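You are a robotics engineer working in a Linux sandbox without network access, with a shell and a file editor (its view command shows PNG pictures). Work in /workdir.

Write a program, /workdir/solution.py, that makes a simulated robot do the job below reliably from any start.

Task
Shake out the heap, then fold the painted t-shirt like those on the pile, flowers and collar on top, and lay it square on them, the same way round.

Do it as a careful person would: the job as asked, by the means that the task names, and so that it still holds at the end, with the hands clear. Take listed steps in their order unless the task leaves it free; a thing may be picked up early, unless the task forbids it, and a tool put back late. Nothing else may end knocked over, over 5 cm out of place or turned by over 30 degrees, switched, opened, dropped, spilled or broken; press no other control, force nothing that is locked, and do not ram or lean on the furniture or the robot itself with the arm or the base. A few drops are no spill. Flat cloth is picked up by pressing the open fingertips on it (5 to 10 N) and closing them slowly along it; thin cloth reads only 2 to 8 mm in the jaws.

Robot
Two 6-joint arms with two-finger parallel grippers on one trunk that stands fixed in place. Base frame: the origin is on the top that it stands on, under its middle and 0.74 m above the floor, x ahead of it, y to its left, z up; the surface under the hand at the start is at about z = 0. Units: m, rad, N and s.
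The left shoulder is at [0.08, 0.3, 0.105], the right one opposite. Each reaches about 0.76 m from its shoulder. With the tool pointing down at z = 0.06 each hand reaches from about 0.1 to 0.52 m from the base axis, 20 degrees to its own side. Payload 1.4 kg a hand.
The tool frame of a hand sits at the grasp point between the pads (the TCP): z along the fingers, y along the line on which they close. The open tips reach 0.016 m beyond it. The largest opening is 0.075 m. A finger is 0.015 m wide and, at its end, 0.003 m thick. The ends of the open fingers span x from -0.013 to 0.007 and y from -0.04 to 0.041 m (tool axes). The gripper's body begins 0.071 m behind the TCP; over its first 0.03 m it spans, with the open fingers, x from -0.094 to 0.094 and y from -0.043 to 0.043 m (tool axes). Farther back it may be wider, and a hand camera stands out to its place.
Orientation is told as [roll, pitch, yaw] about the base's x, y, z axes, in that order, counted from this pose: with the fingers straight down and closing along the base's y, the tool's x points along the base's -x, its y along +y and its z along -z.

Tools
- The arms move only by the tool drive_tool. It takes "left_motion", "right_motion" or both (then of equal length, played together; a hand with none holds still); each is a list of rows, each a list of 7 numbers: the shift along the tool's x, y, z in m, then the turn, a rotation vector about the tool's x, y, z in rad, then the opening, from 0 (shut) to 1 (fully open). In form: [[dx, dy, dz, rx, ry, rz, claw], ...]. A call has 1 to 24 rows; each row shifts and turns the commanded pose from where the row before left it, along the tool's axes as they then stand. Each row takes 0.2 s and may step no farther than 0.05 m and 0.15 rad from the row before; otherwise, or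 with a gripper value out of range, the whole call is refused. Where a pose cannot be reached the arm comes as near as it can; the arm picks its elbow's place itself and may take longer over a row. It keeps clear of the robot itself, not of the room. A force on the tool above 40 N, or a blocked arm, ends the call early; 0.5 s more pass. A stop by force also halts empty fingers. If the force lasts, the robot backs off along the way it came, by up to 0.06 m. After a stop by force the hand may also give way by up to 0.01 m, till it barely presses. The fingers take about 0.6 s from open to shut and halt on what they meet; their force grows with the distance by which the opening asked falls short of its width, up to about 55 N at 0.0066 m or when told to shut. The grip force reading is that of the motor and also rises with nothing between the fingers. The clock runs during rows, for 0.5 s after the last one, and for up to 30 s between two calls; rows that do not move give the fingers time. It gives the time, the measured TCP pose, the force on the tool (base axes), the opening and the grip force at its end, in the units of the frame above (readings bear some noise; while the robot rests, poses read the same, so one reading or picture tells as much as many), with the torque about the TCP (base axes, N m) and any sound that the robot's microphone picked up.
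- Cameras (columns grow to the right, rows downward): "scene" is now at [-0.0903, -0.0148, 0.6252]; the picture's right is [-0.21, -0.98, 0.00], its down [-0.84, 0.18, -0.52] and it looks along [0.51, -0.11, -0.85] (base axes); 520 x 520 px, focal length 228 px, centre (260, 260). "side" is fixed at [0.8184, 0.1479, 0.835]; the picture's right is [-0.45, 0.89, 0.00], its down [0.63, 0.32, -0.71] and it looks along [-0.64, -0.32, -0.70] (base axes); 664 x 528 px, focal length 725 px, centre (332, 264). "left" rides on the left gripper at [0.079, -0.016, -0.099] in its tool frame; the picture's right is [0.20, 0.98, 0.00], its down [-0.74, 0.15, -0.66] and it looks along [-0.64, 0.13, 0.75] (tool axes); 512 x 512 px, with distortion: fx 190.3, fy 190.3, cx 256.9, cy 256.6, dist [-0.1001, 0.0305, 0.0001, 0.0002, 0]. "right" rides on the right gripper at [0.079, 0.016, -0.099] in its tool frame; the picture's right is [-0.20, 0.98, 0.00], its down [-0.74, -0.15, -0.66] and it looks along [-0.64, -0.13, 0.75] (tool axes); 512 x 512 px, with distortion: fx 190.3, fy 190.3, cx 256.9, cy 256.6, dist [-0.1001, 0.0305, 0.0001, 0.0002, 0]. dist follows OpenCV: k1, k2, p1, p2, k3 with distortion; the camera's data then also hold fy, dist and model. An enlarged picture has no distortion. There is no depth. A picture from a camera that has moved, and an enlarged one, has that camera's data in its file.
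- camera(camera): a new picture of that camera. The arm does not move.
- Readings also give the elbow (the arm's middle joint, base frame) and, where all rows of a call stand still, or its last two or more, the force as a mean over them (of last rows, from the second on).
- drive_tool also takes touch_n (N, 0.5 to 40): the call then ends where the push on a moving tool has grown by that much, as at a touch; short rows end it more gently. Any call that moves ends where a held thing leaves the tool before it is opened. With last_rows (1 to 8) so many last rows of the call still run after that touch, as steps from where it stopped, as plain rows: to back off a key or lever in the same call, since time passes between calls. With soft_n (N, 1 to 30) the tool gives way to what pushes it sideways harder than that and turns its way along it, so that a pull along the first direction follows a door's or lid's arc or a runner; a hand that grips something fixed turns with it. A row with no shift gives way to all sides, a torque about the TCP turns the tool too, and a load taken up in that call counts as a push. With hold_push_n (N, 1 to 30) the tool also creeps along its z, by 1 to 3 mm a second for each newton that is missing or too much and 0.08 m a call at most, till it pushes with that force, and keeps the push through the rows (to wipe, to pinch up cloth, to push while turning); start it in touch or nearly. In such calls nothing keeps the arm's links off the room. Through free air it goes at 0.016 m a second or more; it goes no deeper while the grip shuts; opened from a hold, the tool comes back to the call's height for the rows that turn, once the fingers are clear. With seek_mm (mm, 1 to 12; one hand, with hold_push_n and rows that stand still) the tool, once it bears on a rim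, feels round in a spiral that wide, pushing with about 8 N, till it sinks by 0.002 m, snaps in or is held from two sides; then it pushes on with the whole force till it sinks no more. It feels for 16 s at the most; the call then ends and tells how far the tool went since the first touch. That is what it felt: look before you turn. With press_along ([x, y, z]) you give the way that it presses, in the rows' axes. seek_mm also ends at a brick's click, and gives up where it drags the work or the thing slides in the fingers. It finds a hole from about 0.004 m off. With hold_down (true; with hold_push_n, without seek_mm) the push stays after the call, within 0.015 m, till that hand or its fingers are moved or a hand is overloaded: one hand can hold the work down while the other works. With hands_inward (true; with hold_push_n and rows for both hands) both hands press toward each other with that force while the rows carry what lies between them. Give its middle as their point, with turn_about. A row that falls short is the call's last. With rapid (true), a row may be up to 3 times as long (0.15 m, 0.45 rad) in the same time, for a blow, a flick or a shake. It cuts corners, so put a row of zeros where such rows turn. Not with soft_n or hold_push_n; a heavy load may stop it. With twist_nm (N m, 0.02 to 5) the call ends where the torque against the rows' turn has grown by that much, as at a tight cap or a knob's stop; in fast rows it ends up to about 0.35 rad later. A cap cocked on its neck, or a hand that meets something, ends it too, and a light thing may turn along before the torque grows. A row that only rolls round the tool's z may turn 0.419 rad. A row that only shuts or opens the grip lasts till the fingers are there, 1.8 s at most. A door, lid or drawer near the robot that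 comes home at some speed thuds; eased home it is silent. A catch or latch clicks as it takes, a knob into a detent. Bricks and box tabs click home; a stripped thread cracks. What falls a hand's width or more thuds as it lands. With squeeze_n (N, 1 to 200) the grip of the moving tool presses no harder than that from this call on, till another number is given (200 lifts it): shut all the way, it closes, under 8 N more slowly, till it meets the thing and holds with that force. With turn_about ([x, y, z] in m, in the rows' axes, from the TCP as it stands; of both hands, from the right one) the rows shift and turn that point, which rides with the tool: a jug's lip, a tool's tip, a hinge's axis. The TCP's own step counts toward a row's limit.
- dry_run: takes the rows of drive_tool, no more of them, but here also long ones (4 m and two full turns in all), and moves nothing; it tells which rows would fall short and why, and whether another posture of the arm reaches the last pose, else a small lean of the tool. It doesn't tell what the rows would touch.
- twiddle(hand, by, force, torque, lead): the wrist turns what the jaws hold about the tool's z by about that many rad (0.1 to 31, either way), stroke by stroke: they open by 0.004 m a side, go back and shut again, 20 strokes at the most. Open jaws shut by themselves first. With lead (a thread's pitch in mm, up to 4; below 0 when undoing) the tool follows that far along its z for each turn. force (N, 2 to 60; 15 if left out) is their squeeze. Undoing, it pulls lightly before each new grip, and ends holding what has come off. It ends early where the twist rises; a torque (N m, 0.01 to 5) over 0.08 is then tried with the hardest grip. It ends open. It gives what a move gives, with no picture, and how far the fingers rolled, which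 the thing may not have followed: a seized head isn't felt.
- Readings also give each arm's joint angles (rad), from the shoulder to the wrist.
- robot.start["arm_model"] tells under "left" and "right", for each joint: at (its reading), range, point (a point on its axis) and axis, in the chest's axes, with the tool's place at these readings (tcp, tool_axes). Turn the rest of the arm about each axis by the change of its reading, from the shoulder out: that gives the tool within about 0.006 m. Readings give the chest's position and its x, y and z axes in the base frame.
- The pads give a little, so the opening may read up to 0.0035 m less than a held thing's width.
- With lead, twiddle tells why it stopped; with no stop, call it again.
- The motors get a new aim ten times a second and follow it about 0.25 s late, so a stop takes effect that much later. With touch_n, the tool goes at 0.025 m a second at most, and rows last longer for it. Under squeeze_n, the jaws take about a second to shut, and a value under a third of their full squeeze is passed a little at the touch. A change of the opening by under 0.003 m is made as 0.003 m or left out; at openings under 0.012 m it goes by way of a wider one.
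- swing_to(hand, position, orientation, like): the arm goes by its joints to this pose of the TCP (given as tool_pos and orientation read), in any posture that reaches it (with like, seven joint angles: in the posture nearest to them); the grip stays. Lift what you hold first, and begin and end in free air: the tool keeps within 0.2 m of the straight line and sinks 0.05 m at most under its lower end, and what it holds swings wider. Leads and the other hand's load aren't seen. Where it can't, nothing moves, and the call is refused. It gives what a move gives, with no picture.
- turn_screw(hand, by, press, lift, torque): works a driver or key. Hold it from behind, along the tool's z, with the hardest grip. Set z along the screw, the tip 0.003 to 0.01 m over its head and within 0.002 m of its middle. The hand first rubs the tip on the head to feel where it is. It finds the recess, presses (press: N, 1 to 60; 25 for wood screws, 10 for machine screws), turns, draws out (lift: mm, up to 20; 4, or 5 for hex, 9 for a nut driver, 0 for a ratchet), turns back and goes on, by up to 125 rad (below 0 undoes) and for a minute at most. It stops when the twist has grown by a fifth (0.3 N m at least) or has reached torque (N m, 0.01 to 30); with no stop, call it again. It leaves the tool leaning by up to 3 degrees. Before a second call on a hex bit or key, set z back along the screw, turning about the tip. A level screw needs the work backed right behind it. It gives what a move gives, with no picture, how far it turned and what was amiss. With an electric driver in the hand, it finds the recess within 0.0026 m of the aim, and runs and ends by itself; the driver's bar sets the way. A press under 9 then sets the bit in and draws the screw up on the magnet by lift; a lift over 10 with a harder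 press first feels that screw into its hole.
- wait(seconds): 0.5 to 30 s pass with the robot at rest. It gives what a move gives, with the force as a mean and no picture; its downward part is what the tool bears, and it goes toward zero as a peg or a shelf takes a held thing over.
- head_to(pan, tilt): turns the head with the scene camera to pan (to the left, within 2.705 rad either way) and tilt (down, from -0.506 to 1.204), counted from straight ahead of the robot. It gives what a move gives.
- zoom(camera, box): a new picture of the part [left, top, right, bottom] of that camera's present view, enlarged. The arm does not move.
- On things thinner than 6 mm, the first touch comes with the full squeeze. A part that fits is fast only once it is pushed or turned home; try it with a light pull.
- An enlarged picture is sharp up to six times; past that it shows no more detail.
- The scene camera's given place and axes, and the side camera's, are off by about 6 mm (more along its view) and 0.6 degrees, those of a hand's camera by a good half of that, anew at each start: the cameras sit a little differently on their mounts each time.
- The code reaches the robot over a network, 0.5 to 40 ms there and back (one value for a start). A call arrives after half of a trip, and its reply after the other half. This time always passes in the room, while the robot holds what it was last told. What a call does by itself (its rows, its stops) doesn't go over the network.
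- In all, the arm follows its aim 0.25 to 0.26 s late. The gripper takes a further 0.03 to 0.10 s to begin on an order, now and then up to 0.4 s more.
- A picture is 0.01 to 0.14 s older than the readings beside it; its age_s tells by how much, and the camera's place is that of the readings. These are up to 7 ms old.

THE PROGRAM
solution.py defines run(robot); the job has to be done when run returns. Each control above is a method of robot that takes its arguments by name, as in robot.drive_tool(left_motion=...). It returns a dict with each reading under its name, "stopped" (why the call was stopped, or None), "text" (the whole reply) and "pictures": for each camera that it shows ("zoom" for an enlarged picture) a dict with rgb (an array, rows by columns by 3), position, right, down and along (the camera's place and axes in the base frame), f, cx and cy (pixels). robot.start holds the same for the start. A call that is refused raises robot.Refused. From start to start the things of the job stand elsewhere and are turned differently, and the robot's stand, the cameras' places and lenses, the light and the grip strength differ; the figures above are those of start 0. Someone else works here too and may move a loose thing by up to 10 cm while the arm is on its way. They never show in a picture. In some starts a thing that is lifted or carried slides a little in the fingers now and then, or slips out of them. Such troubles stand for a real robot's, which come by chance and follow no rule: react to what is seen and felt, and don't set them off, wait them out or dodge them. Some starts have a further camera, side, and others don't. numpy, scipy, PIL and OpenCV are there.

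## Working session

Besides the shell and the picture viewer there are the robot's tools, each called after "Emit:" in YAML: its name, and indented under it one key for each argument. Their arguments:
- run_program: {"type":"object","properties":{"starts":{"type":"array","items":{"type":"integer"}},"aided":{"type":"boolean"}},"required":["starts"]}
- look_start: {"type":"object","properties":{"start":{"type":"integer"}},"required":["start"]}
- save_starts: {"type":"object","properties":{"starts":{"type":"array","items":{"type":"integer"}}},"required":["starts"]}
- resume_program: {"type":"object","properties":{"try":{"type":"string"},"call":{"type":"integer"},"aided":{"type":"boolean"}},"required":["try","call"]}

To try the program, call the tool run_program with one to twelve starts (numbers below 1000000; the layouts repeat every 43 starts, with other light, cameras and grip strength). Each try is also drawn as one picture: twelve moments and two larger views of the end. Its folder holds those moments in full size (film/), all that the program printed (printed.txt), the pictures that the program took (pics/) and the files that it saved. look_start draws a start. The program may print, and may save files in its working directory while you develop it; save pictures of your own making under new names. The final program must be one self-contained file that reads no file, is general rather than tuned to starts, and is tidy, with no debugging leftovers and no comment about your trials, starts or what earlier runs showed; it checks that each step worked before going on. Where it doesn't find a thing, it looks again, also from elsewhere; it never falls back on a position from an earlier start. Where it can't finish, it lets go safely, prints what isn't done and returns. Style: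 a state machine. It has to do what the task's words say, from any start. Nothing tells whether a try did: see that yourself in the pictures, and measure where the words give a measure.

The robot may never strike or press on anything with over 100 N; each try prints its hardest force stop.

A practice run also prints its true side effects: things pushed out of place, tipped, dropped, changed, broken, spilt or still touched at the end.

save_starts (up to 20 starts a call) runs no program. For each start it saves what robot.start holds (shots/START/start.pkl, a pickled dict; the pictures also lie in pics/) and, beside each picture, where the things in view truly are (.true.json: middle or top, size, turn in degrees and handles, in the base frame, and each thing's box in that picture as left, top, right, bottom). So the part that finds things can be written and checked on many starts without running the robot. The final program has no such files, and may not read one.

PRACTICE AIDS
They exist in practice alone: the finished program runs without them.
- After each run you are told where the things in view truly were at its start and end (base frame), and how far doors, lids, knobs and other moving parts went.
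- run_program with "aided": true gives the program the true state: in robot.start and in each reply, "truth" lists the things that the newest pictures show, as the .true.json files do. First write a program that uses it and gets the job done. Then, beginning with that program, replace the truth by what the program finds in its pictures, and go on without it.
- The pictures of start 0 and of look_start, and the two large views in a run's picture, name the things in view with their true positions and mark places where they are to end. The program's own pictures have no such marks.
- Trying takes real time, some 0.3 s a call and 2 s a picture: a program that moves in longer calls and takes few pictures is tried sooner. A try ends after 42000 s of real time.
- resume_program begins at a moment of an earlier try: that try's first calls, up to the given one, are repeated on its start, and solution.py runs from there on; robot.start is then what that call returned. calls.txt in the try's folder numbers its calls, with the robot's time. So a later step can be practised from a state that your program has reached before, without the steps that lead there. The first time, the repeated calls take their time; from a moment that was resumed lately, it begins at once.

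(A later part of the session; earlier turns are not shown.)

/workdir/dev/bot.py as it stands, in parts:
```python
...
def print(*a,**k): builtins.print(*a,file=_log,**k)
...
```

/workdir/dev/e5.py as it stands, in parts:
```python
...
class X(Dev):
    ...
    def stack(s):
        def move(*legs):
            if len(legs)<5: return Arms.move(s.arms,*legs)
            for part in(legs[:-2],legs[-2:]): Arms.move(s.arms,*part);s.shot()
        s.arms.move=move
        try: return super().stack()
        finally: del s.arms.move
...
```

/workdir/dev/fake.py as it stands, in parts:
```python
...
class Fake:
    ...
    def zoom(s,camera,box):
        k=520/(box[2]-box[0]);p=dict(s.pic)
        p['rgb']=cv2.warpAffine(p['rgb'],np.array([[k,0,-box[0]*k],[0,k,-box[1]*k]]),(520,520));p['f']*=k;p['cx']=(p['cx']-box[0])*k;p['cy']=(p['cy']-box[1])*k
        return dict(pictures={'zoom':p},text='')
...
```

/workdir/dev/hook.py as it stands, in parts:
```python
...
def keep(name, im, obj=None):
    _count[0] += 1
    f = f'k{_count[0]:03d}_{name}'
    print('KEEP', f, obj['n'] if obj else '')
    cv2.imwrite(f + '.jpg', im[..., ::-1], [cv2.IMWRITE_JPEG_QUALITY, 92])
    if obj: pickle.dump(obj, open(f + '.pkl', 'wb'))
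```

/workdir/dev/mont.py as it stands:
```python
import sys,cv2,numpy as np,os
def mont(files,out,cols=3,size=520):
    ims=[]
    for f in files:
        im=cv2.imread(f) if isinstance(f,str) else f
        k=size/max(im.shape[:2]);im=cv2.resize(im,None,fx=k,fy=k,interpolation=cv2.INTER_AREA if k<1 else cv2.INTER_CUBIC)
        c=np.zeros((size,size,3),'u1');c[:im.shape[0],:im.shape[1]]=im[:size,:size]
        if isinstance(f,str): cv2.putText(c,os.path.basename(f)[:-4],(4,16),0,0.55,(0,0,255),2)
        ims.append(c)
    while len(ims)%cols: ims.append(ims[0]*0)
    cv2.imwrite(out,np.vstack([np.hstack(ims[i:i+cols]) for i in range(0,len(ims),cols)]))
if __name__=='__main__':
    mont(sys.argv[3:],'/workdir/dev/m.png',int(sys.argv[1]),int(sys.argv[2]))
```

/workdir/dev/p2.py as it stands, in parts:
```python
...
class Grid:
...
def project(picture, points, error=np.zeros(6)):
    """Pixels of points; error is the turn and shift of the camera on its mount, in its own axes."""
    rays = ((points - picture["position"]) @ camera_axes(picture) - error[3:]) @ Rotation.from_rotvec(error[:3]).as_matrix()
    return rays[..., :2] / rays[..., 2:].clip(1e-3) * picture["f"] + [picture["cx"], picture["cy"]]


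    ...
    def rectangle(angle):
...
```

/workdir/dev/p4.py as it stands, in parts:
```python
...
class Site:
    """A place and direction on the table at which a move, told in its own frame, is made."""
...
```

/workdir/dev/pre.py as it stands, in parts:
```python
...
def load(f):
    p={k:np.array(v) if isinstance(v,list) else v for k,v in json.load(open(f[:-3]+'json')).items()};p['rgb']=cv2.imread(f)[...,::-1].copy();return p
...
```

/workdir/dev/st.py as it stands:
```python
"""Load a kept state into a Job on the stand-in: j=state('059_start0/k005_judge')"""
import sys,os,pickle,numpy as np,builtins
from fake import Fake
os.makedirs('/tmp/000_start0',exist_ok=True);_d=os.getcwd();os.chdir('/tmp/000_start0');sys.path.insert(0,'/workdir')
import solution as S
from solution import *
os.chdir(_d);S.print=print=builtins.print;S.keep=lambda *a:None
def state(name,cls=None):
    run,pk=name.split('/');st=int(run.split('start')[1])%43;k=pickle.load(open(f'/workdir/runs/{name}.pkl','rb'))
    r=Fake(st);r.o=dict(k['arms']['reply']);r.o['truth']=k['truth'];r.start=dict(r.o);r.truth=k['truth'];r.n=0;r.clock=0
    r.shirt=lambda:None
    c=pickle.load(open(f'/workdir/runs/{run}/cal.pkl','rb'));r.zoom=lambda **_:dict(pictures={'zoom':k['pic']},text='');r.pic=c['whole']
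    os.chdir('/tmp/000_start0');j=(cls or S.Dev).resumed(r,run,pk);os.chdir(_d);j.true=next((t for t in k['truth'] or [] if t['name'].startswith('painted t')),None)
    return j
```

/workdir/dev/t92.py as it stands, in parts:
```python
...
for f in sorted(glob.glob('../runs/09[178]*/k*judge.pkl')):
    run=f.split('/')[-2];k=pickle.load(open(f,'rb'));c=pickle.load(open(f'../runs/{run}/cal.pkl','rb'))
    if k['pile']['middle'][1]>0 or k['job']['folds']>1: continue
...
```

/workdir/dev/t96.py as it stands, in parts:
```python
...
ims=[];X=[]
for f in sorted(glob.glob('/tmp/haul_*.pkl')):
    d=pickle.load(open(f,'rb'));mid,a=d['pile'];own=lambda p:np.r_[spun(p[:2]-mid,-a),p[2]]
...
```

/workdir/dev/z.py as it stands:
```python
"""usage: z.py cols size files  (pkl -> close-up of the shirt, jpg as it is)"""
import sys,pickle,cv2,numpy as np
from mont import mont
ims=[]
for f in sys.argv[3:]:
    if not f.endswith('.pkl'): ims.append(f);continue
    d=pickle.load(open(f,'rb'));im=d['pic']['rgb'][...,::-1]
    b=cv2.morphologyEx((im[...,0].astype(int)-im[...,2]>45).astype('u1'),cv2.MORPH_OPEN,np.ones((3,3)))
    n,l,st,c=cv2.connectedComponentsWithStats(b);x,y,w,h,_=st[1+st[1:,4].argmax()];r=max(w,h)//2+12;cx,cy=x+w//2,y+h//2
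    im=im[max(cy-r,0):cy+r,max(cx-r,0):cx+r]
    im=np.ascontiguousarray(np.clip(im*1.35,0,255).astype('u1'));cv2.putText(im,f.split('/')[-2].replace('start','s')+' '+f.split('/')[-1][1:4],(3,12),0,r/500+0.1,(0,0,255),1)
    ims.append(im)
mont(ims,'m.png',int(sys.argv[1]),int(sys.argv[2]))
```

View /workdir/dev/m.png

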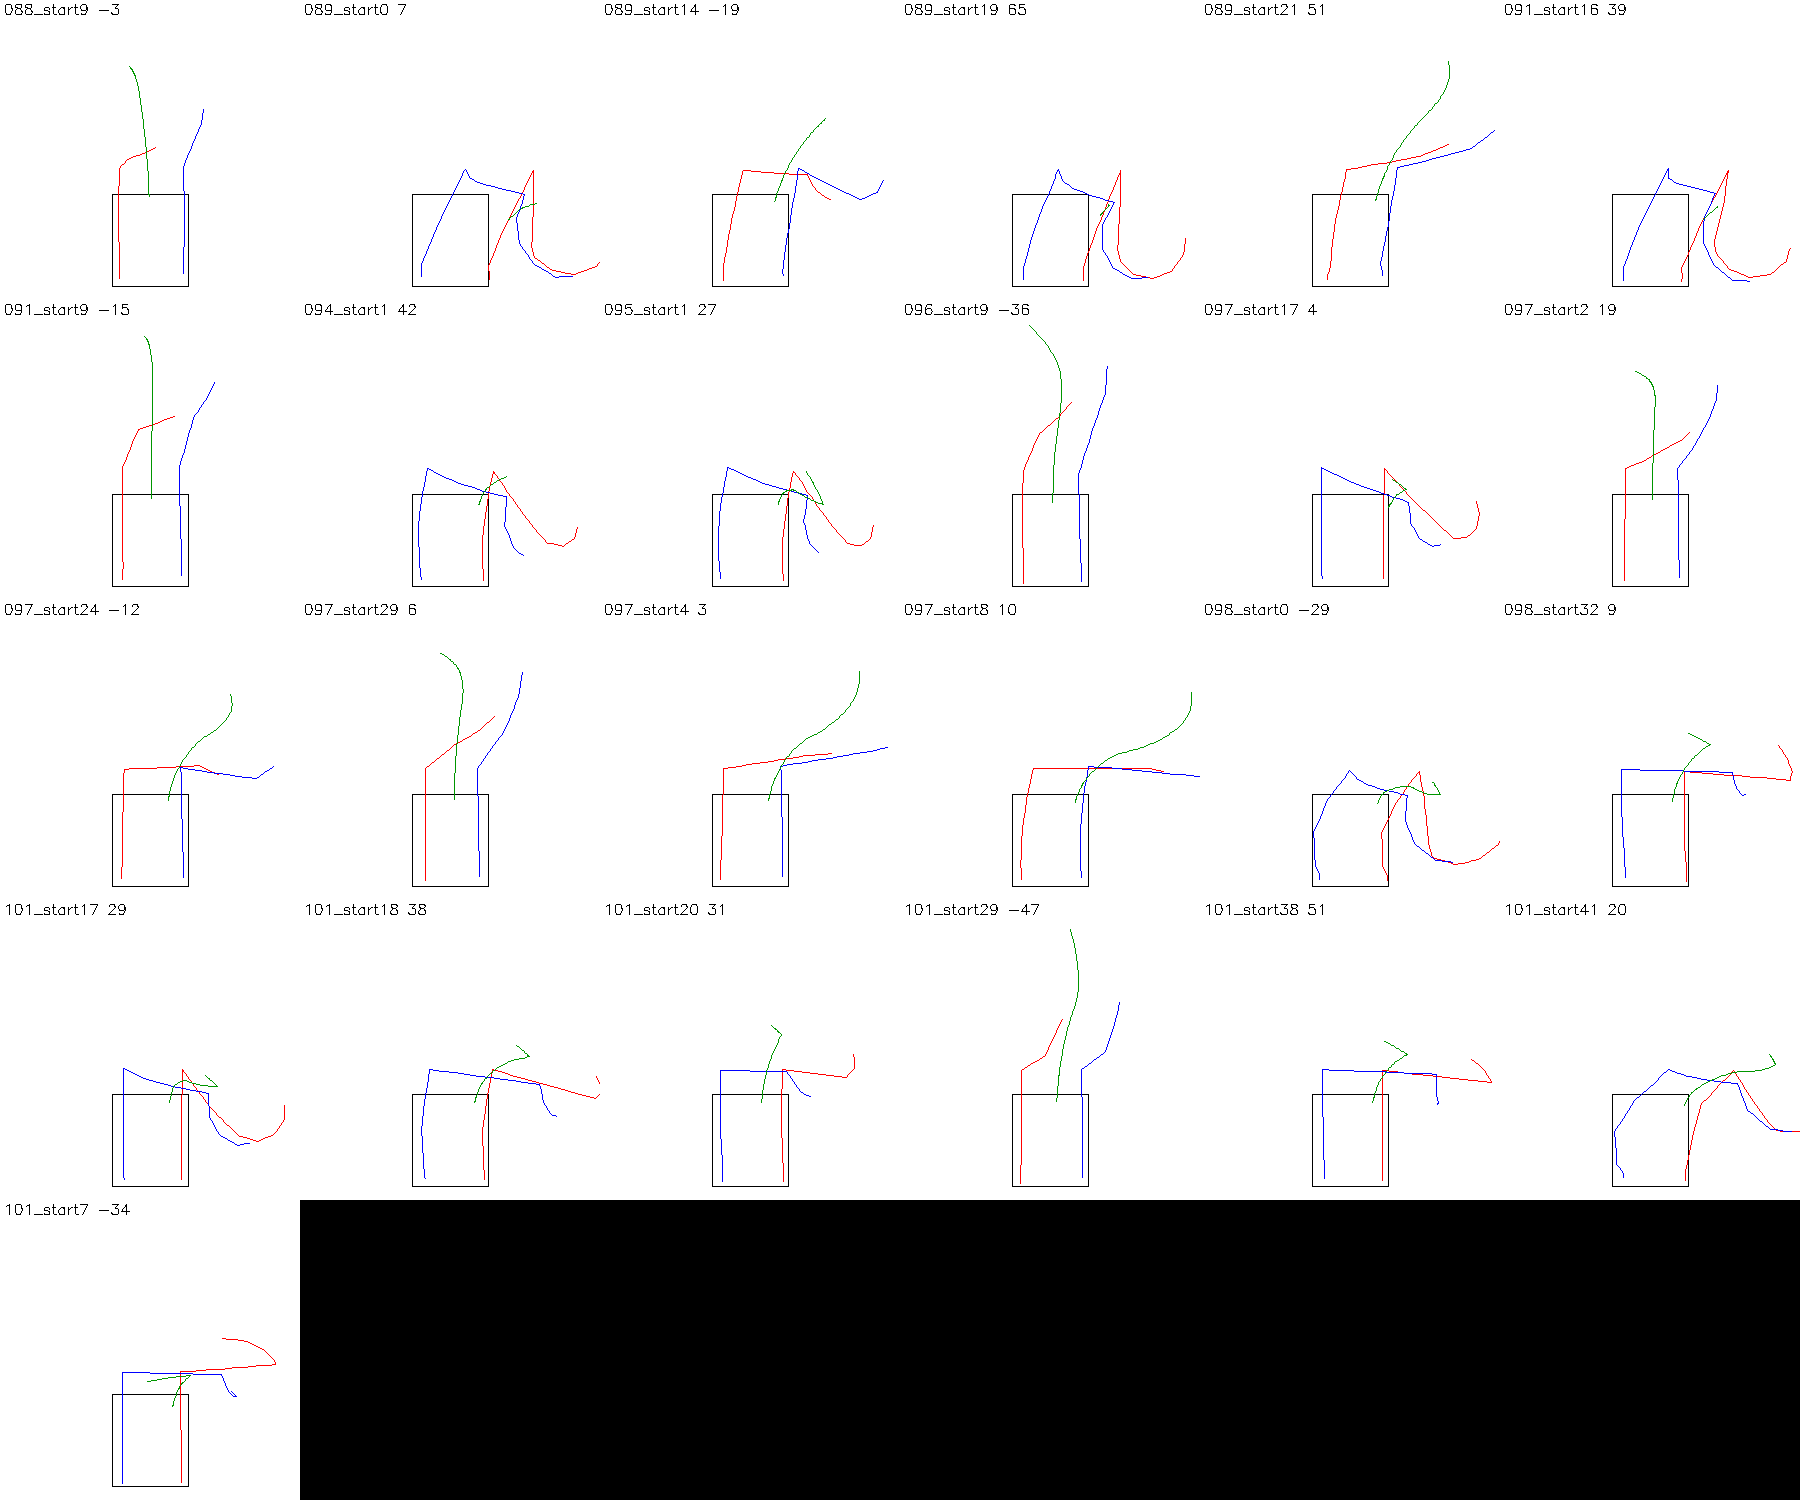

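```bash
cd /workdir/dev; sed -n '1,125p' p2.py; cat cs.py; ls ../runs/101_start38/pics | tail -30
```

```text
# ------------------------------------------------------------------ vision

class Grid:
    """A view from straight above: rows run against x, columns against y."""

    def __init__(self, x_range, y_range, step):
        self.step = step
        self.corner = np.array([x_range[1], y_range[1]])
        rows, cols = np.mgrid[:round((x_range[1] - x_range[0]) / step), :round((y_range[1] - y_range[0]) / step)]
        self.xy = self.corner - step * np.stack([rows, cols], -1)
        self.shape = rows.shape

    def cell(self, xy):
        return (self.corner - np.asarray(xy)[..., :2]) / self.step

    def sample(self, image, xy):
        cell = np.moveaxis(self.cell(xy), -1, 0)
        flat = ndimage.map_coordinates(image.astype(np.float32, copy=False), cell.reshape(2, -1), order=1, mode="nearest")
        return flat.reshape(cell.shape[1:])

    def fill(self, polygon):
        mask = np.zeros(self.shape, np.uint8)
        cv2.fillPoly(mask, [np.round(self.cell(polygon)[:, ::-1] * 16).astype(np.int32)], 1, shift=4)
        return mask > 0

    def depth(self, mask):
        """Signed distance to the mask's rim, positive inside."""
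        inner, outer = (cv2.distanceTransform(m.astype(np.uint8), cv2.DIST_L2, 5) for m in (mask, ~mask))
        return np.where(mask, inner - 0.5, 0.5 - outer).clip(-1e3, 1e3) * np.float32(self.step)

    def outline(self, mask):
        """The largest outer contour, counterclockwise from above."""
        contours = cv2.findContours(mask.astype(np.uint8), cv2.RETR_EXTERNAL, cv2.CHAIN_APPROX_NONE)[0]
        return self.corner - self.step * max(contours, key=cv2.contourArea)[:, 0, ::-1]

    def area(self, mask):
        return mask.sum() * self.step ** 2


def camera_axes(picture):
    return np.array([picture["right"], picture["down"], picture["along"]]).T


def project(picture, points, error=np.zeros(6)):
    """Pixels of points; error is the turn and shift of the camera on its mount, in its own axes."""
    rays = ((points - picture["position"]) @ camera_axes(picture) - error[3:]) @ Rotation.from_rotvec(error[:3]).as_matrix()
    return rays[..., :2] / rays[..., 2:].clip(1e-3) * picture["f"] + [picture["cx"], picture["cy"]]


def top_view(picture, grid, z=0.0, error=np.zeros(6)):
    """The picture laid on a level plane, and where on that plane it shows anything."""
    pixels = project(picture, np.dstack([grid.xy, np.full(grid.shape, z)]), error).astype(np.float32)
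    height, width = picture["rgb"].shape[:2]
    seen = ((pixels > 0) & (pixels < [width - 1, height - 1])).all(-1)
    return cv2.remap(picture["rgb"], pixels, None, cv2.INTER_LINEAR, borderMode=cv2.BORDER_REPLICATE), seen


def hues(rgb, blur=1.0):
    """Blueness and greenness, which shade does not change."""
    red, green, blue = np.moveaxis(np.log(cv2.GaussianBlur(rgb.astype(np.float32), (0, 0), blur) + 8), -1, 0)
    return blue - red, green - (blue + red) / 2


def blobs(mask, least):
    """The connected parts of at least so many cells, the largest first."""
    _, labels, stats, _ = cv2.connectedComponentsWithStats(mask.astype(np.uint8))
    order = 1 + np.argsort(-stats[1:, cv2.CC_STAT_AREA])
    return [labels == i for i in order if stats[i, cv2.CC_STAT_AREA] >= least]


def hull(points):
    return cv2.convexHull(points.astype(np.float32))[:, 0]


def morph(mask, operation, radius):
    kernel = cv2.getStructuringElement(cv2.MORPH_ELLIPSE, (2 * radius + 1, 2 * radius + 1))
    return cv2.morphologyEx(mask.astype(np.uint8), operation, kernel) > 0


def find_table(pictures):
    """The room around the table, and the blueness of the table top in this light; the later pictures count first."""
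    grid = Grid((-0.8, 1.2), (-1.0, 1.0), 0.006)
    rgb, seen = top_view(pictures[0], grid)
    for picture in pictures[1:]:
        more, shown = top_view(picture, grid)
        rgb[shown], seen = more[shown], seen | shown
    blue, green = hues(rgb, 1.5)
    x, y = np.moveaxis(grid.xy, -1, 0)
    near = seen & (np.abs(x - 0.08) < 0.1) & (np.abs(y) < 0.18) & (blue < np.median(blue[seen]) + 0.15)
    near &= rgb[..., 1] > 0.7 * np.median(rgb[..., 1][near])
    table_blue = np.median(blue[near])
    blue, green = blue - table_blue, green - np.median(green[near])
    lit = seen & (rgb[..., 1] > 0.6 * np.median(rgb[..., 1][near])) & (blue < 0.12)
    votes = np.where((blue > -0.09) & (green > -0.028), 1.0, -1.0)[lit][::3]
    points = grid.xy[lit][::3]

    def rectangle(angle):
        normals = np.array([heading(angle + k * np.pi / 2) for k in range(4)])
        spans, offsets, steps = points @ normals.T, np.full(4, 0.3), np.arange(0, 1.2, 0.005)
        for k in list(range(4)) * 2:
            within = (np.delete(spans - offsets, k, 1) < 0).all(1)
            gain = np.cumsum(np.histogram(spans[within, k], steps, weights=votes[within])[0])
            offsets[k] = steps[1 + np.argmax(gain)]
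        return votes[(spans < offsets).all(1)].sum(), angle, normals, offsets

    rough = max(map(rectangle, np.radians(np.arange(0, 90, 5))), key=lambda r: r[0])[1]
    normals, offsets = max(map(rectangle, rough + np.radians(np.arange(-3, 3.1, 0.5))), key=lambda r: r[0])[2:]
    beyond = grid.xy @ normals.T - offsets
    walled = np.zeros(4, bool)
    for k in range(4):
        strip = (beyond[..., k] > 0.02) & (beyond[..., k] < 0.1) & (np.delete(beyond, k, -1) < 0).all(-1)
        walled[k] = (blue[strip & seen] < -0.1).sum() <= 0.15 * (strip & seen).sum()
    return Room(normals, offsets, walled), table_blue


def find_fingertip(picture, tip, pointing):
    """The pixel where the shut fingers end, as a sharp dark wedge near the given point; None if unclear."""
    expected = project(picture, tip)
    way = unit(expected - project(picture, tip - 0.05 * pointing))
    millimetre = np.array([way, across(way)]) * 0.001 * picture["f"] / norm(tip - picture["position"])
    pixels = expected + np.moveaxis(np.mgrid[-50:50:0.5, -50:50:0.5], 0, -1) @ millimetre
    light = np.log(cv2.GaussianBlur(picture["rgb"].max(2).astype(np.float32), (0, 0), 1.5) + 8)
    light = cv2.remap(light, pixels.astype(np.float32), None, cv2.INTER_LINEAR, borderMode=cv2.BORDER_REPLICATE)
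"""A Job on the stand-in from the pictures of any run: j=cstate('099_start37',240)"""
from st import *
import glob,json,re,time
from pre import load
Arms.play=S._play;Arms.plan=S._plan;Arms.choose=S._best
def pics(run): return {int(f.split('/')[-1].split('_')[0]):f for f in glob.glob(f'/workdir/runs/{run}/pics/*.png') if 'scene' in f or 'zoom' in f}
def cstate(run,n=None,cls=None):
    st=int(run.split('start')[1])%43;r=Fake(st);P=pics(run);seq=[load(P[k]) for k in(2,4,6)]
    r.camera=lambda **k:dict(pictures={'scene':seq.pop(0) if len(seq)>1 else seq[0]},text='')
    j=(cls or Job)(r)
    def show(n): r.zoom=lambda **_:dict(pictures={'zoom':load(P[n])},text='')
    j.show=show;ks=sorted(P);k=''.join('z' if 'zoom' in P[i] else 's' for i in ks);m=re.search('szszszs',k[4:]);first=ks[4+m.end()]
    show(first);j.pile=j.room.pile=Pile(j.eye,j.eye.view());j.rest_clear_of(j.pile.points());j.gauge=True;j.first=first;j.P=P
    if n: show(n)
    return j
180_zoom.json
180_zoom.png
190_zoom.json
190_zoom.png
191_zoom.json
191_zoom.png
202_zoom.json
202_zoom.png
203_zoom.json
203_zoom.png
210_zoom.json
210_zoom.png
212_zoom.json
212_zoom.png
217_zoom.json
217_zoom.png
219_scene.json
219_scene.png
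220_zoom.json
220_zoom.png
222_scene.json
222_scene.png
223_zoom.json
223_zoom.png
225_scene.json
225_scene.png
226_zoom.json
226_zoom.png
228_scene.json
228_scene.png
```

```bash
cd /workdir/dev; sed -n '132,214p' p2.py; cat > t97.py <<'E'
"""carry pictures laid on the table in the pile's frame"""
from st import *
import glob
from pre import load
from mont import mont
ims=[];keep={}
for f in sorted(glob.glob('/tmp/haul_*.pkl')):
    run=f[10:-4];C=sorted(glob.glob(f'../runs/{run}/k*_carry.jpg'))
    if not C: continue
    d=pickle.load(open(f,'rb'));cal=pickle.load(open(f'../runs/{run}/cal.pkl','rb'));Z=[load(z) for z in sorted(glob.glob(f'../runs/{run}/pics/*zoom.png'))[-14:]]
    for c in C[-1:]+sorted(glob.glob(f'../runs/{run}/k*_inspect.jpg'))[:1]:
        im=cv2.imread(c)[...,::-1];pic=min(Z,key=lambda p:np.abs(p['rgb'].astype(int)-im).mean() if p['rgb'].shape==im.shape else 999)
        N=360;u,v=np.meshgrid(np.linspace(-.18,.18,N),np.linspace(.24,-.12,N));P=Site(*d['pile'])(np.stack([u,v,0*u+(0.01 if 'carry' in c else 0.05)],-1))
        im=cv2.remap(pic['rgb'],project(pic,P,cal['err']).astype('f4'),None,cv2.INTER_LINEAR);im=np.ascontiguousarray(np.clip(im[...,::-1]*1.3,0,255).astype('u1'))
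        cv2.rectangle(im,(85,125),(275,355),(0,255,255),1);cv2.line(im,(180,0),(180,125),(0,255,255))
        Cn=d['own'][0];sh=Cn[np.argsort(Cn[:,1])][2:,0].mean()
        cv2.putText(im,run+' sh %d neck %d'%(sh,d['own'][1][0]),(3,16),0,0.55,(0,0,255),1);ims.append(im)
        if 'carry' in c: keep[run]=pic
mont(ims,'m.png',6,320);pickle.dump(keep,open('carry.pkl','wb'))
E
python3 t97.py
```

```text
    flanks = np.min([beside(-2, -10), beside(-2, 10), beside(-7, -14), beside(-7, 14)], 0)
    contrast = np.minimum(ahead, flanks + 0.1) - inside
    if contrast.max() < 0.22:
        return None
    row, col = 44 + np.array(np.unravel_index(contrast.argmax(), contrast.shape))
    slope = np.gradient(light[row - 8:row - 3].mean(0))
    edges = col - 24 + np.argmin(slope[col - 24:col]), col + np.argmax(slope[col:col + 24])
    return pixels[row, sum(edges) // 2] if 8 < edges[1] - edges[0] < 30 else None


class Eye:
    """The scene camera, which looks at the table through enlarged pictures."""
    GRID = Grid((-0.16, 0.86), (-0.62, 0.62), 0.002)

    def __init__(self, robot):
        self.robot = robot
        self.error = np.zeros(6)
        self.room, self.table_blue = find_table([self.face(pan) for pan in (-1.6, 1.6, 0.0)])

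    @property
    def place(self):
        return self.whole["position"] + camera_axes(self.whole) @ self.error[3:]

    def face(self, pan=0.0, tilt=0.98):
        self.robot.head_to(pan=float(pan), tilt=tilt)
        self.whole = self.robot.camera(camera="scene")["pictures"]["scene"]
        return self.whole

    def close_up(self, points):
        """An enlarged picture that holds all the points."""
        pixels = project(self.whole, np.asarray(points), self.error)
        size = np.array(self.whole["rgb"].shape[1::-1])
        half = np.minimum(np.ptp(pixels, axis=0).max() / 2 + 2, size / 2)
        middle = np.clip((pixels.min(0) + pixels.max(0)) / 2, half, size - half)
        box = [float(v) for v in (*(middle - half), *(middle + half))]
        return self.robot.zoom(camera="scene", box=box)["pictures"]["zoom"]

    def uncovered(self, points, balls, radii):
        """By what angle points stand clear of the balls in the picture."""
        rays, rims = points - self.whole["position"], balls - self.whole["position"]
        cosines = (rays / norm(rays)[..., None]) @ (rims / norm(rims)[:, None]).T
        return (np.arccos(cosines.clip(-1, 1)) - radii / norm(rims)).min(-1)

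    def view(self, middle=(0.33, 0.0), radius=0.5):
        ring = [at(np.asarray(middle) + radius * heading(a), 0) for a in np.arange(12) * np.pi / 6]
        return View(self, self.close_up(ring))

    def sees_flowers(self, points):
        """Whether there is yellow paint about the points."""
        picture = self.close_up(points)
        columns, rows = project(picture, points, self.error).T
        blue, green = (ndimage.map_coordinates(hue, [rows, columns], order=1) for hue in hues(picture["rgb"]))
        blue -= self.table_blue
        return np.mean((blue < -0.25) & (green > 0.08)) > 0.01 and np.mean(blue > 0.47) > 0.3

    def onto_table(self, points):
        """Where raised points seem to lie on the table."""
        return (self.place + (points - self.place) * self.place[2] / (self.place[2] - points[..., 2:]))[..., :2]

    def at_height(self, xy, z):
        """Where things at a height are that seem to lie on the table at xy."""
        return self.place[:2] + (xy - self.place[:2]) * (1 - z / self.place[2])


class View:
    """One picture laid on the table, split into cloth and painted flowers."""

    def __init__(self, eye, picture):
        self.grid, self.picture = eye.GRID, picture
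        self.rgb, self.seen = top_view(picture, self.grid, 0.0, eye.error)
        blue, green = hues(self.rgb, 0.7)
        blue -= eye.table_blue
        cloth = morph(self.seen & (blue > 0.47), cv2.MORPH_OPEN, 1)
        self.yellow = self.seen & (blue < -0.25) & (green > 0.08) & morph(cloth, cv2.MORPH_DILATE, 6)
        self.cloth = ndimage.binary_fill_holes(morph(cloth | self.yellow, cv2.MORPH_CLOSE, 2))


class Pile:
    """The folded shirts: a box whose own y axis points to the collar."""
    HEIGHT = 0.042

    def __init__(self, eye, view):
        self.eye = eye
```

View /workdir/dev/m.png

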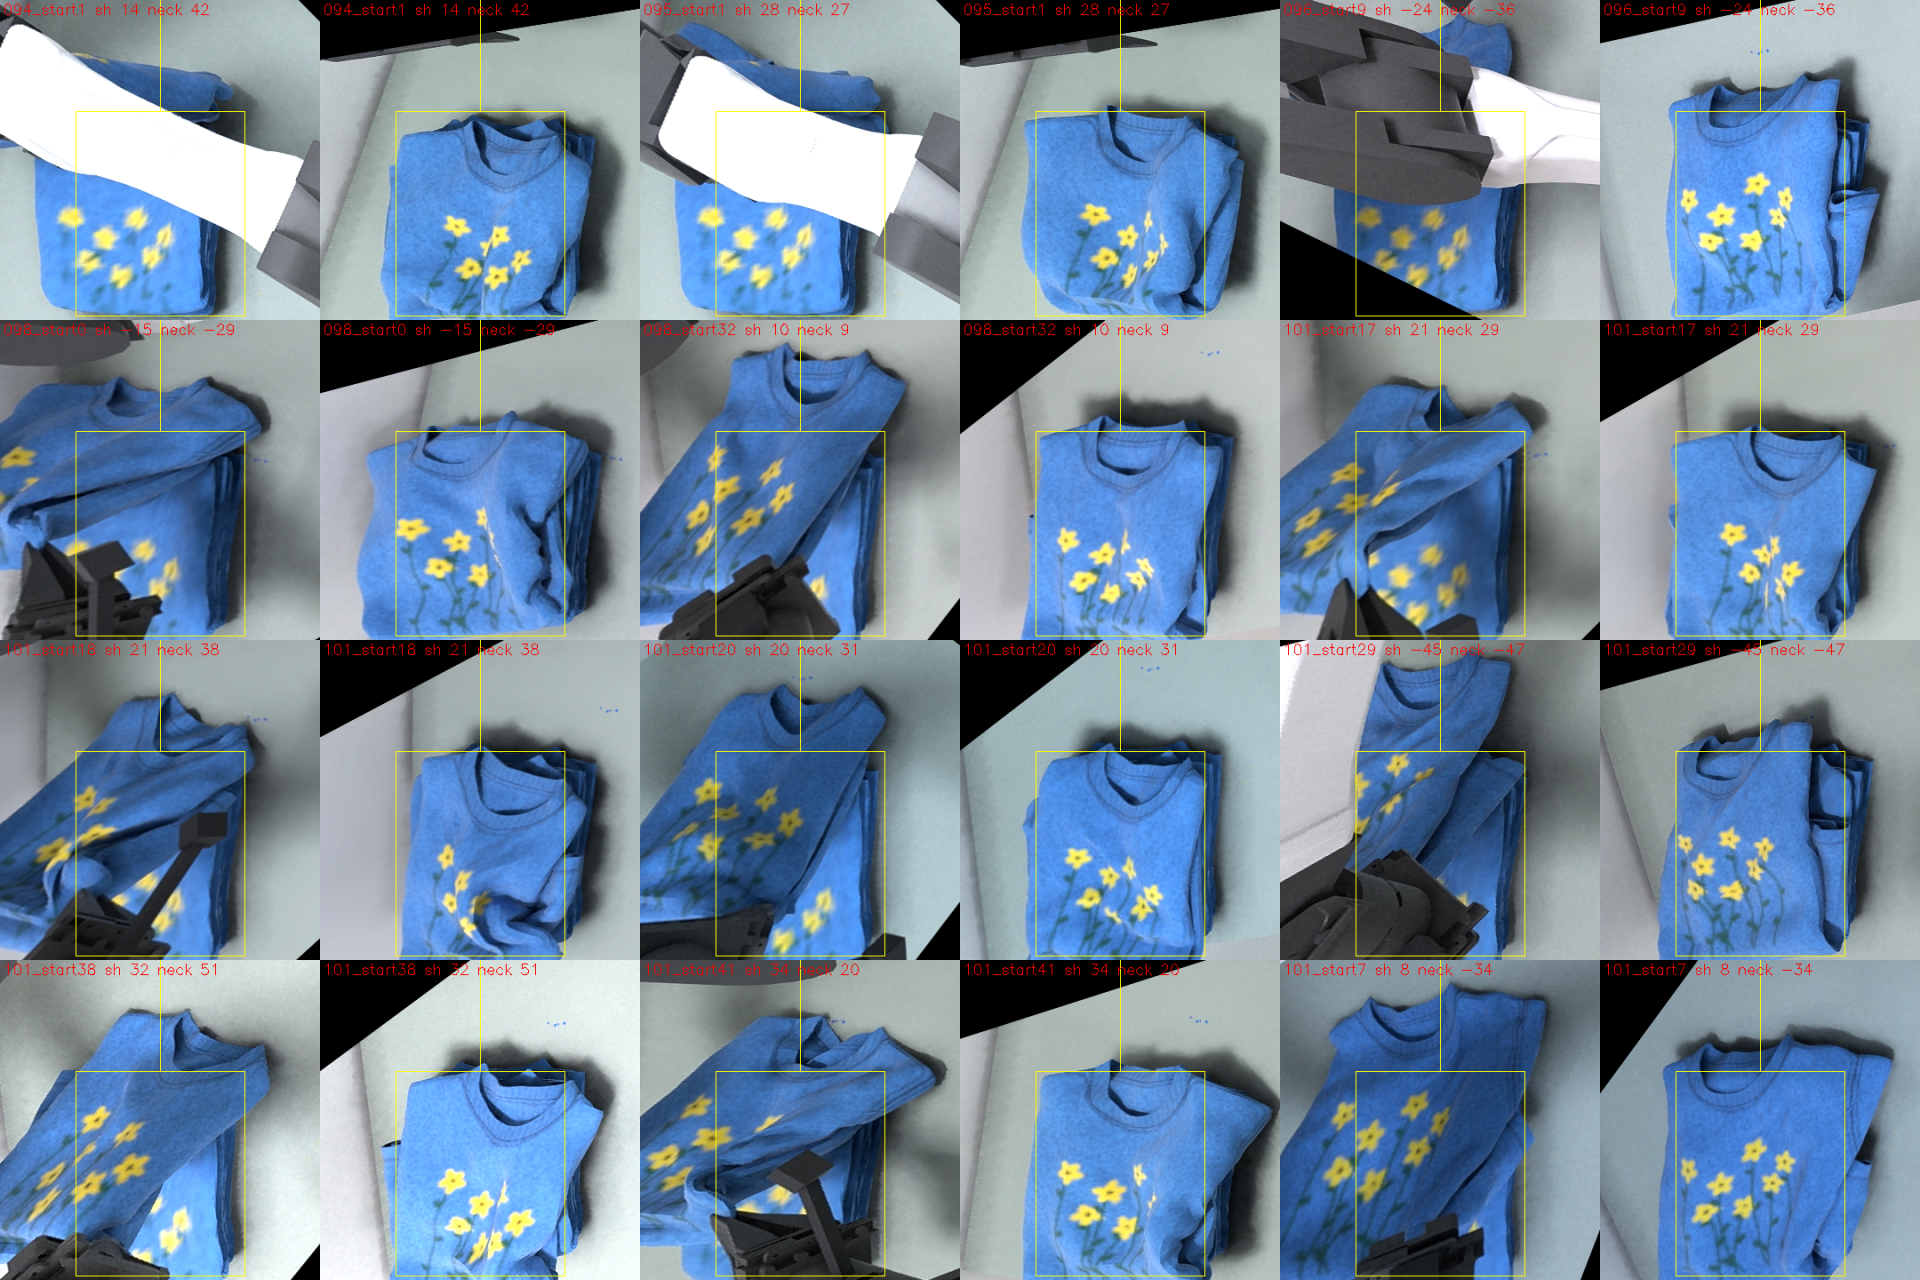

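```bash
cd /workdir/runs; F=$(for s in 37 20 7 15 23 38 41 17 18 2 29 13; do awk -v d=101_start$s '/^STATE lay_across/{a=1} /^SETBACK/{a=0} a&&/^KEEP.*judge/{print "../runs/"d"/"$2".jpg";a=0}' 101_start$s/log.txt; done); echo $F | tr ' ' '\n' | wc -l; cd ../dev; python3 z.py 7 285 $F; for s in 37 20 7 15 23 38 41 17 18 2 29 13; do grep -m2 -E "^PINCH" ../runs/101_start$s/log.txt | cut -c1-45 | tr '\n' ' ';  grep -m1 TRUTH ../runs/101_start$s/log.txt | cut -c1-120; done
```

```text
31
PINCH {'left': (array([ 0.173, -0.109]), arra PINCH {'right': (array([0.261, 0.147]), array TRUTH [[0.202, 0.051, 0.002], [0.12, 0.01, 0.002], [0.098, -0.024, 0.001], [0.268, 0.042, 0.001]] [0.188, -0.115, 0.002]
PINCH {'right': (array([0.163, 0.066]), array PINCH {'left': (array([ 0.298, -0.24 ]), arra TRUTH [[0.213, -0.04, 0.001], [0.174, 0.004, 0.001], [0.147, 0.034, 0.002], [0.263, -0.105, 0.001]] [0.191, 0.071, 0.003
PINCH {'left': (array([0.182, 0.081]), array( PINCH {'right': (array([0.364, 0.068]), array TRUTH [[0.245, -0.003, 0.001], [0.27, -0.056, 0.001], [0.286, -0.092, 0.002], [0.216, 0.075, 0.001]] [0.234, -0.114, 0.0
PINCH {'left': (array([0.322, 0.038]), array( PINCH {'right': (array([0.261, 0.138]), array TRUTH [[0.208, -0.078, 0.002], [0.298, -0.094, 0.002], [0.336, -0.08, 0.001], [0.16, -0.031, 0.001]] [0.319, 0.047, 0.00
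PINCH {'left': (array([ 0.155, -0.099]), arra PINCH {'right': (array([0.337, 0.124]), array TRUTH [[0.241, -0.042, 0.001], [0.293, -0.014, 0.001], [0.329, 0.003, 0.002], [0.165, -0.074, 0.001]] [0.353, -0.048, 0.
PINCH {'left': (array([ 0.168, -0.103]), arra PINCH {'right': (array([0.331, 0.147]), array TRUTH [[0.243, -0.044, 0.001], [0.292, -0.011, 0.001], [0.326, 0.01, 0.002], [0.17, -0.083, 0.001]] [0.355, -0.039, 0.00
PINCH {'right': (array([ 0.338, -0.1  ]), arr PINCH {'left': (array([ 0.312, -0.048]), arra TRUTH [[0.317, -0.144, 0.002], [0.296, -0.233, 0.002], [0.308, -0.272, 0.001], [0.367, -0.099, 0.001]] [0.435, -0.262, 0
PINCH {'right': (array([ 0.267, -0.074]), arr PINCH {'left': (array([ 0.229, -0.095]), arra TRUTH [[0.171, -0.098, 0.002], [0.257, -0.067, 0.002], [0.283, -0.036, 0.001], [0.106, -0.08, 0.001]] [0.206, 0.066, 0.0
PINCH {'left': (array([ 0.157, -0.09 ]), arra PINCH {'right': (array([0.323, 0.131]), array TRUTH [[0.24, -0.04, 0.001], [0.294, -0.017, 0.001], [0.331, -0.002, 0.002], [0.162, -0.066, 0.001]] [0.351, -0.055, 0.0
PINCH {'left': (array([0.091, 0.087]), array( PINCH {'left': (array([0.36, 0.05]), array([  TRUTH [[0.149, 0.063, 0.002], [0.24, 0.049, 0.002], [0.278, 0.064, 0.001], [0.101, 0.109, 0.001]] [0.258, 0.19, 0.002] 0
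PINCH {'left': (array([0.248, 0.199]), array( PINCH {'right': (array([ 0.314, -0.008]), arr TRUTH [[0.278, 0.119, 0.002], [0.225, 0.193, 0.002], [0.188, 0.21, 0.001], [0.28, 0.052, 0.001]] [0.111, 0.107, 0.002] 0
PINCH {'left': (array([0.201, 0.145]), array( PINCH {'right': (array([0.41 , 0.108]), array TRUTH [[0.201, 0.058, 0.002], [0.179, 0.147, 0.002], [0.15, 0.176, 0.001], [0.178, -0.005, 0.001]] [0.042, 0.108, 0.002]
```

View /workdir/dev/m.png

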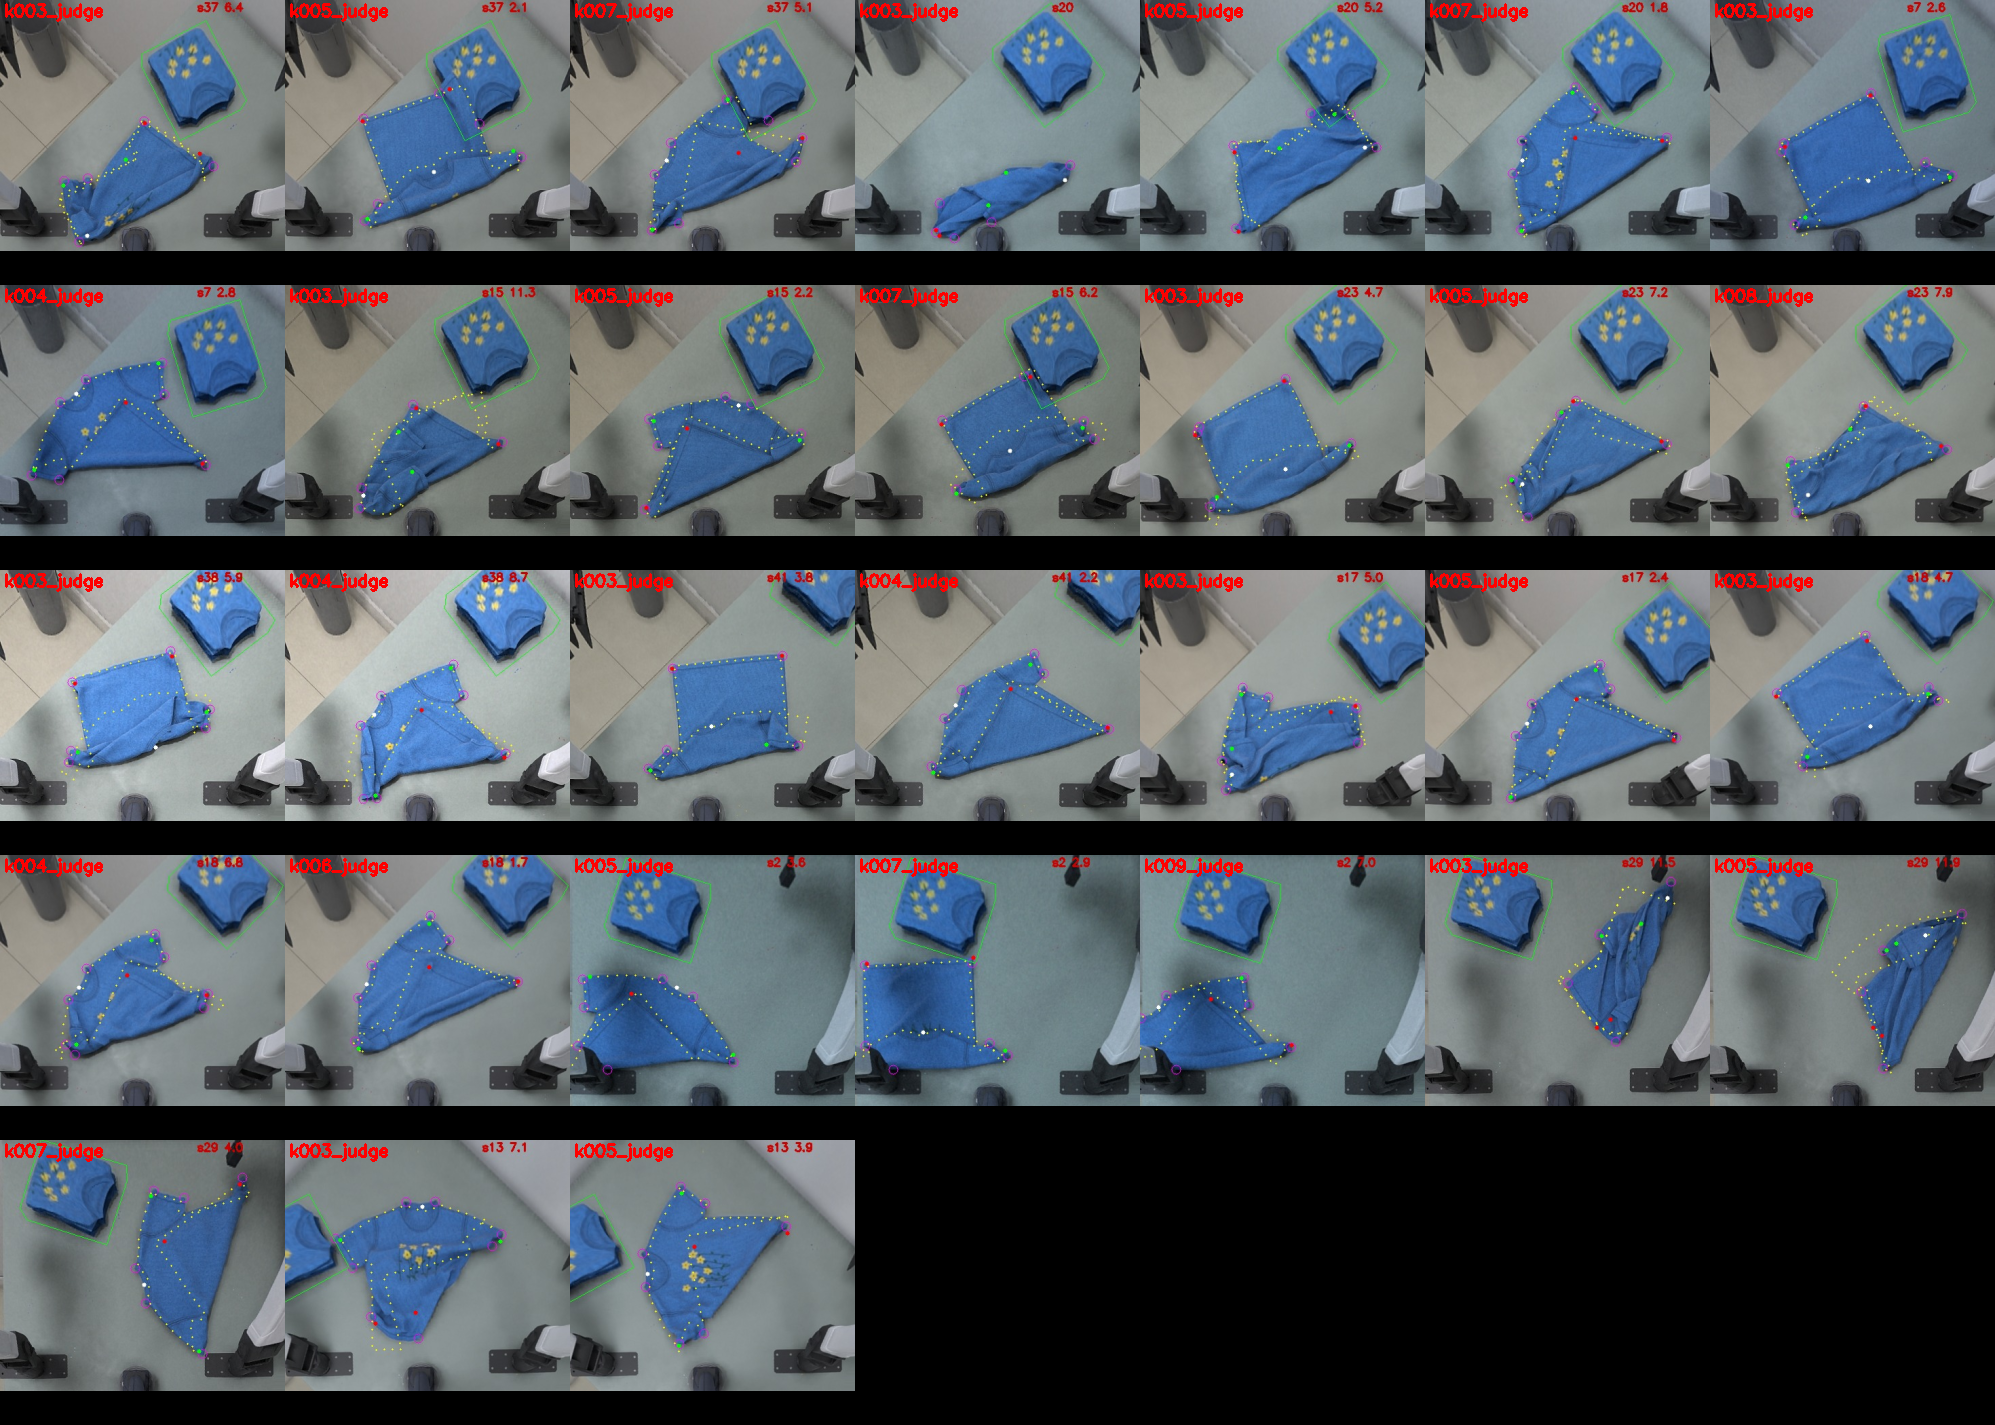

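```bash
cd /workdir/runs; grep -E "^(SITE|STATE|SETBACK|SPAN)" 101_start2/log.txt | cut -c1-150; echo; grep -E "^(SITE)" 097_start2/log.txt | cut -c1-150; cd ../dev; python3 - <<'E'
import pickle
for r in('101_start2','097_start2','101_start29'):
    print(pickle.load(open(f'../runs/{r}/cal.pkl','rb'))['room'])
E
python3 - <<'E'
import pickle,cv2
from mont import mont
mont([pickle.load(open(f'../runs/101_start2/{k}.pkl','rb'))['pic']['rgb'][...,::-1].copy() for k in('k002_shake_out','k005_judge','k007_judge','k009_judge')],'m.png',4,450)
E
```

```text
STATE survey call 6 t 7.5 wall 16
STATE judge call 81 t 88.6 wall 150
STATE take_corner call 82 t 88.6 wall 153
SITE ['left'] [ 0.3   -0.015] -80.0 0.01 cpu 0.08
SITE ['right'] [0.18 0.18] 140.0 0.11 cpu 0.08
STATE shake_out call 86 t 98.7 wall 474
SETBACK the shirt's tail is out of reach
STATE recover call 90 t 106.3 wall 836
STATE judge call 92 t 110.5 wall 984
STATE take_corner call 94 t 112.0 wall 986
SITE ['left'] [ 0.3   -0.015] -80.0 0.01 cpu 0.06
SITE ['right'] [0.18 0.18] 140.0 0.11 cpu 0.07
STATE shake_out call 98 t 120.2 wall 1200
STATE lay_across call 106 t 135.6 wall 1597
SITE ['left', 'right'] [ 0.3   -0.015] 40.0 0.05 cpu 0.05
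SPAN 0.5 [[0.1, -0.3, -0.2], [0.3, -0.1, -1.4]] w [0.002, 0.0027]
SITE ['left', 'right'] [0.12 0.18] 4.0 2.21 cpu 0.13
STATE judge call 114 t 149.7 wall 1966
STATE spread call 116 t 151.7 wall 2004
STATE rehang call 116 t 151.7 wall 2004
STATE take_corner call 116 t 151.7 wall 2004
SITE ['left'] [ 0.3   -0.015] -80.0 0.01 cpu 0.05
SITE ['right'] [0.18 0.18] 140.0 0.11 cpu 0.07
STATE shake_out call 120 t 159.4 wall 2207
STATE lay_across call 128 t 174.2 wall 2598
SITE ['left', 'right'] [ 0.3   -0.015] 40.0 0.05 cpu 0.05
SPAN 0.5 [[0.1, -0.3, -0.2], [0.2, -0.1, -1.4]] w [0.0039, 0.0043]
SITE ['left', 'right'] [0.12 0.18] 4.0 2.21 cpu 0.14
STATE judge call 136 t 192.6 wall 3120
STATE spread call 138 t 194.8 wall 3170
STATE rehang call 138 t 194.8 wall 3170
STATE take_corner call 138 t 194.8 wall 3170
SITE ['left'] [ 0.3   -0.015] -80.0 0.01 cpu 0.06
SITE ['right'] [0.18 0.18] 140.0 0.11 cpu 0.07
STATE shake_out call 142 t 203.9 wall 3416
STATE lay_across call 150 t 220.2 wall 3885
SITE ['left', 'right'] [ 0.3   -0.015] 40.0 0.05 cpu 0.06
SPAN 0.5 [[0.0, -0.3, 0.0], [0.5, 0.3, -1.8]] w [0.0043, 0.0027]
SITE ['left', 'right'] [0.12 0.18] 4.0 2.21 cpu 0.15
STATE judge call 159 t 235.6 wall 4349

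SITE ['left'] [ 0.3   -0.015] -80.0 0.01 cpu 0.05
SITE ['right'] [0.255 0.15 ] 120.0 0.1 cpu 0.06
SITE ['left', 'right'] [ 0.3   -0.045] 40.0 0.03 cpu 0.04
SITE ['left', 'right'] [0.12 0.  ] 20.0 0.39 cpu 0.13
SITE ['left'] [ 0.3   -0.015] -80.0 0.01 cpu 0.04
SITE ['right'] [0.255 0.15 ] 120.0 0.1 cpu 0.06
SITE ['left', 'right'] [ 0.3   -0.045] 40.0 0.03 cpu 0.03
SITE ['left', 'right'] [ 0.285 -0.24 ] 68.0 2.16 cpu 0.11
SITE ['right', 'left'] [0.27 0.  ] 25.0 10.54 cpu 15.8
SITE ['right', 'left'] [0.27 0.  ] 25.0 10.54 cpu 15.75
SITE ['left'] [ 0.3   -0.015] -80.0 0.01 cpu 0.05
SITE ['right'] [0.255 0.15 ] 120.0 0.1 cpu 0.06
SITE ['left'] [ 0.3   -0.015] -80.0 0.01 cpu 0.05
SITE ['right'] [0.255 0.15 ] 120.0 0.1 cpu 0.06
SITE ['left'] [ 0.3   -0.015] -80.0 0.01 cpu 0.05
SITE ['right'] [0.255 0.15 ] 120.0 0.1 cpu 0.06
SITE ['left'] [ 0.3   -0.015] -80.0 0.01 cpu 0.05
SITE ['right'] [0.255 0.15 ] 120.0 0.1 cpu 0.07
SITE ['left'] [ 0.3   -0.015] -80.0 0.01 cpu 0.04
SITE ['right'] [0.255 0.15 ] 120.0 0.1 cpu 0.06
SITE ['left'] [ 0.3   -0.015] -80.0 0.01 cpu 0.05
SITE ['right'] [0.255 0.15 ] 120.0 0.1 cpu 0.06
SITE ['left'] [ 0.3   -0.015] -80.0 0.01 cpu 0.05
SITE ['right'] [0.255 0.15 ] 120.0 0.1 cpu 0.06
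SITE ['left'] [ 0.3   -0.015] -80.0 0.01 cpu 0.04
SITE ['right'] [0.255 0.15 ] 120.0 0.1 cpu 0.06
{'normals': array([[ 0.99996192,  0.00872654],
       [-0.00872654,  0.99996192],
       [-0.99996192, -0.00872654],
       [ 0.00872654, -0.99996192]]), 'offsets': array([0.765, 0.4  , 0.71 , 0.445]), 'walled': array([ True, False, False,  True]), 'hemmed_in': {'left': np.False_, 'right': np.True_}}
{'normals': array([[ 1.0000000e+00,  0.0000000e+00],
       [ 6.1232340e-17,  1.0000000e+00],
       [-1.0000000e+00,  1.2246468e-16],
       [-1.8369702e-16, -1.0000000e+00]]), 'offsets': array([0.765, 0.395, 0.71 , 0.45 ]), 'walled': array([ True, False, False,  True]), 'hemmed_in': {'left': np.False_, 'right': np.True_}}
{'normals': array([[ 0.99996192,  0.00872654],
       [-0.00872654,  0.99996192],
       [-0.99996192, -0.00872654],
       [ 0.00872654, -0.99996192]]), 'offsets': array([0.79 , 0.405, 0.715, 0.455]), 'walled': array([ True, False, False,  True]), 'hemmed_in': {'left': np.False_, 'right': np.True_}}
```

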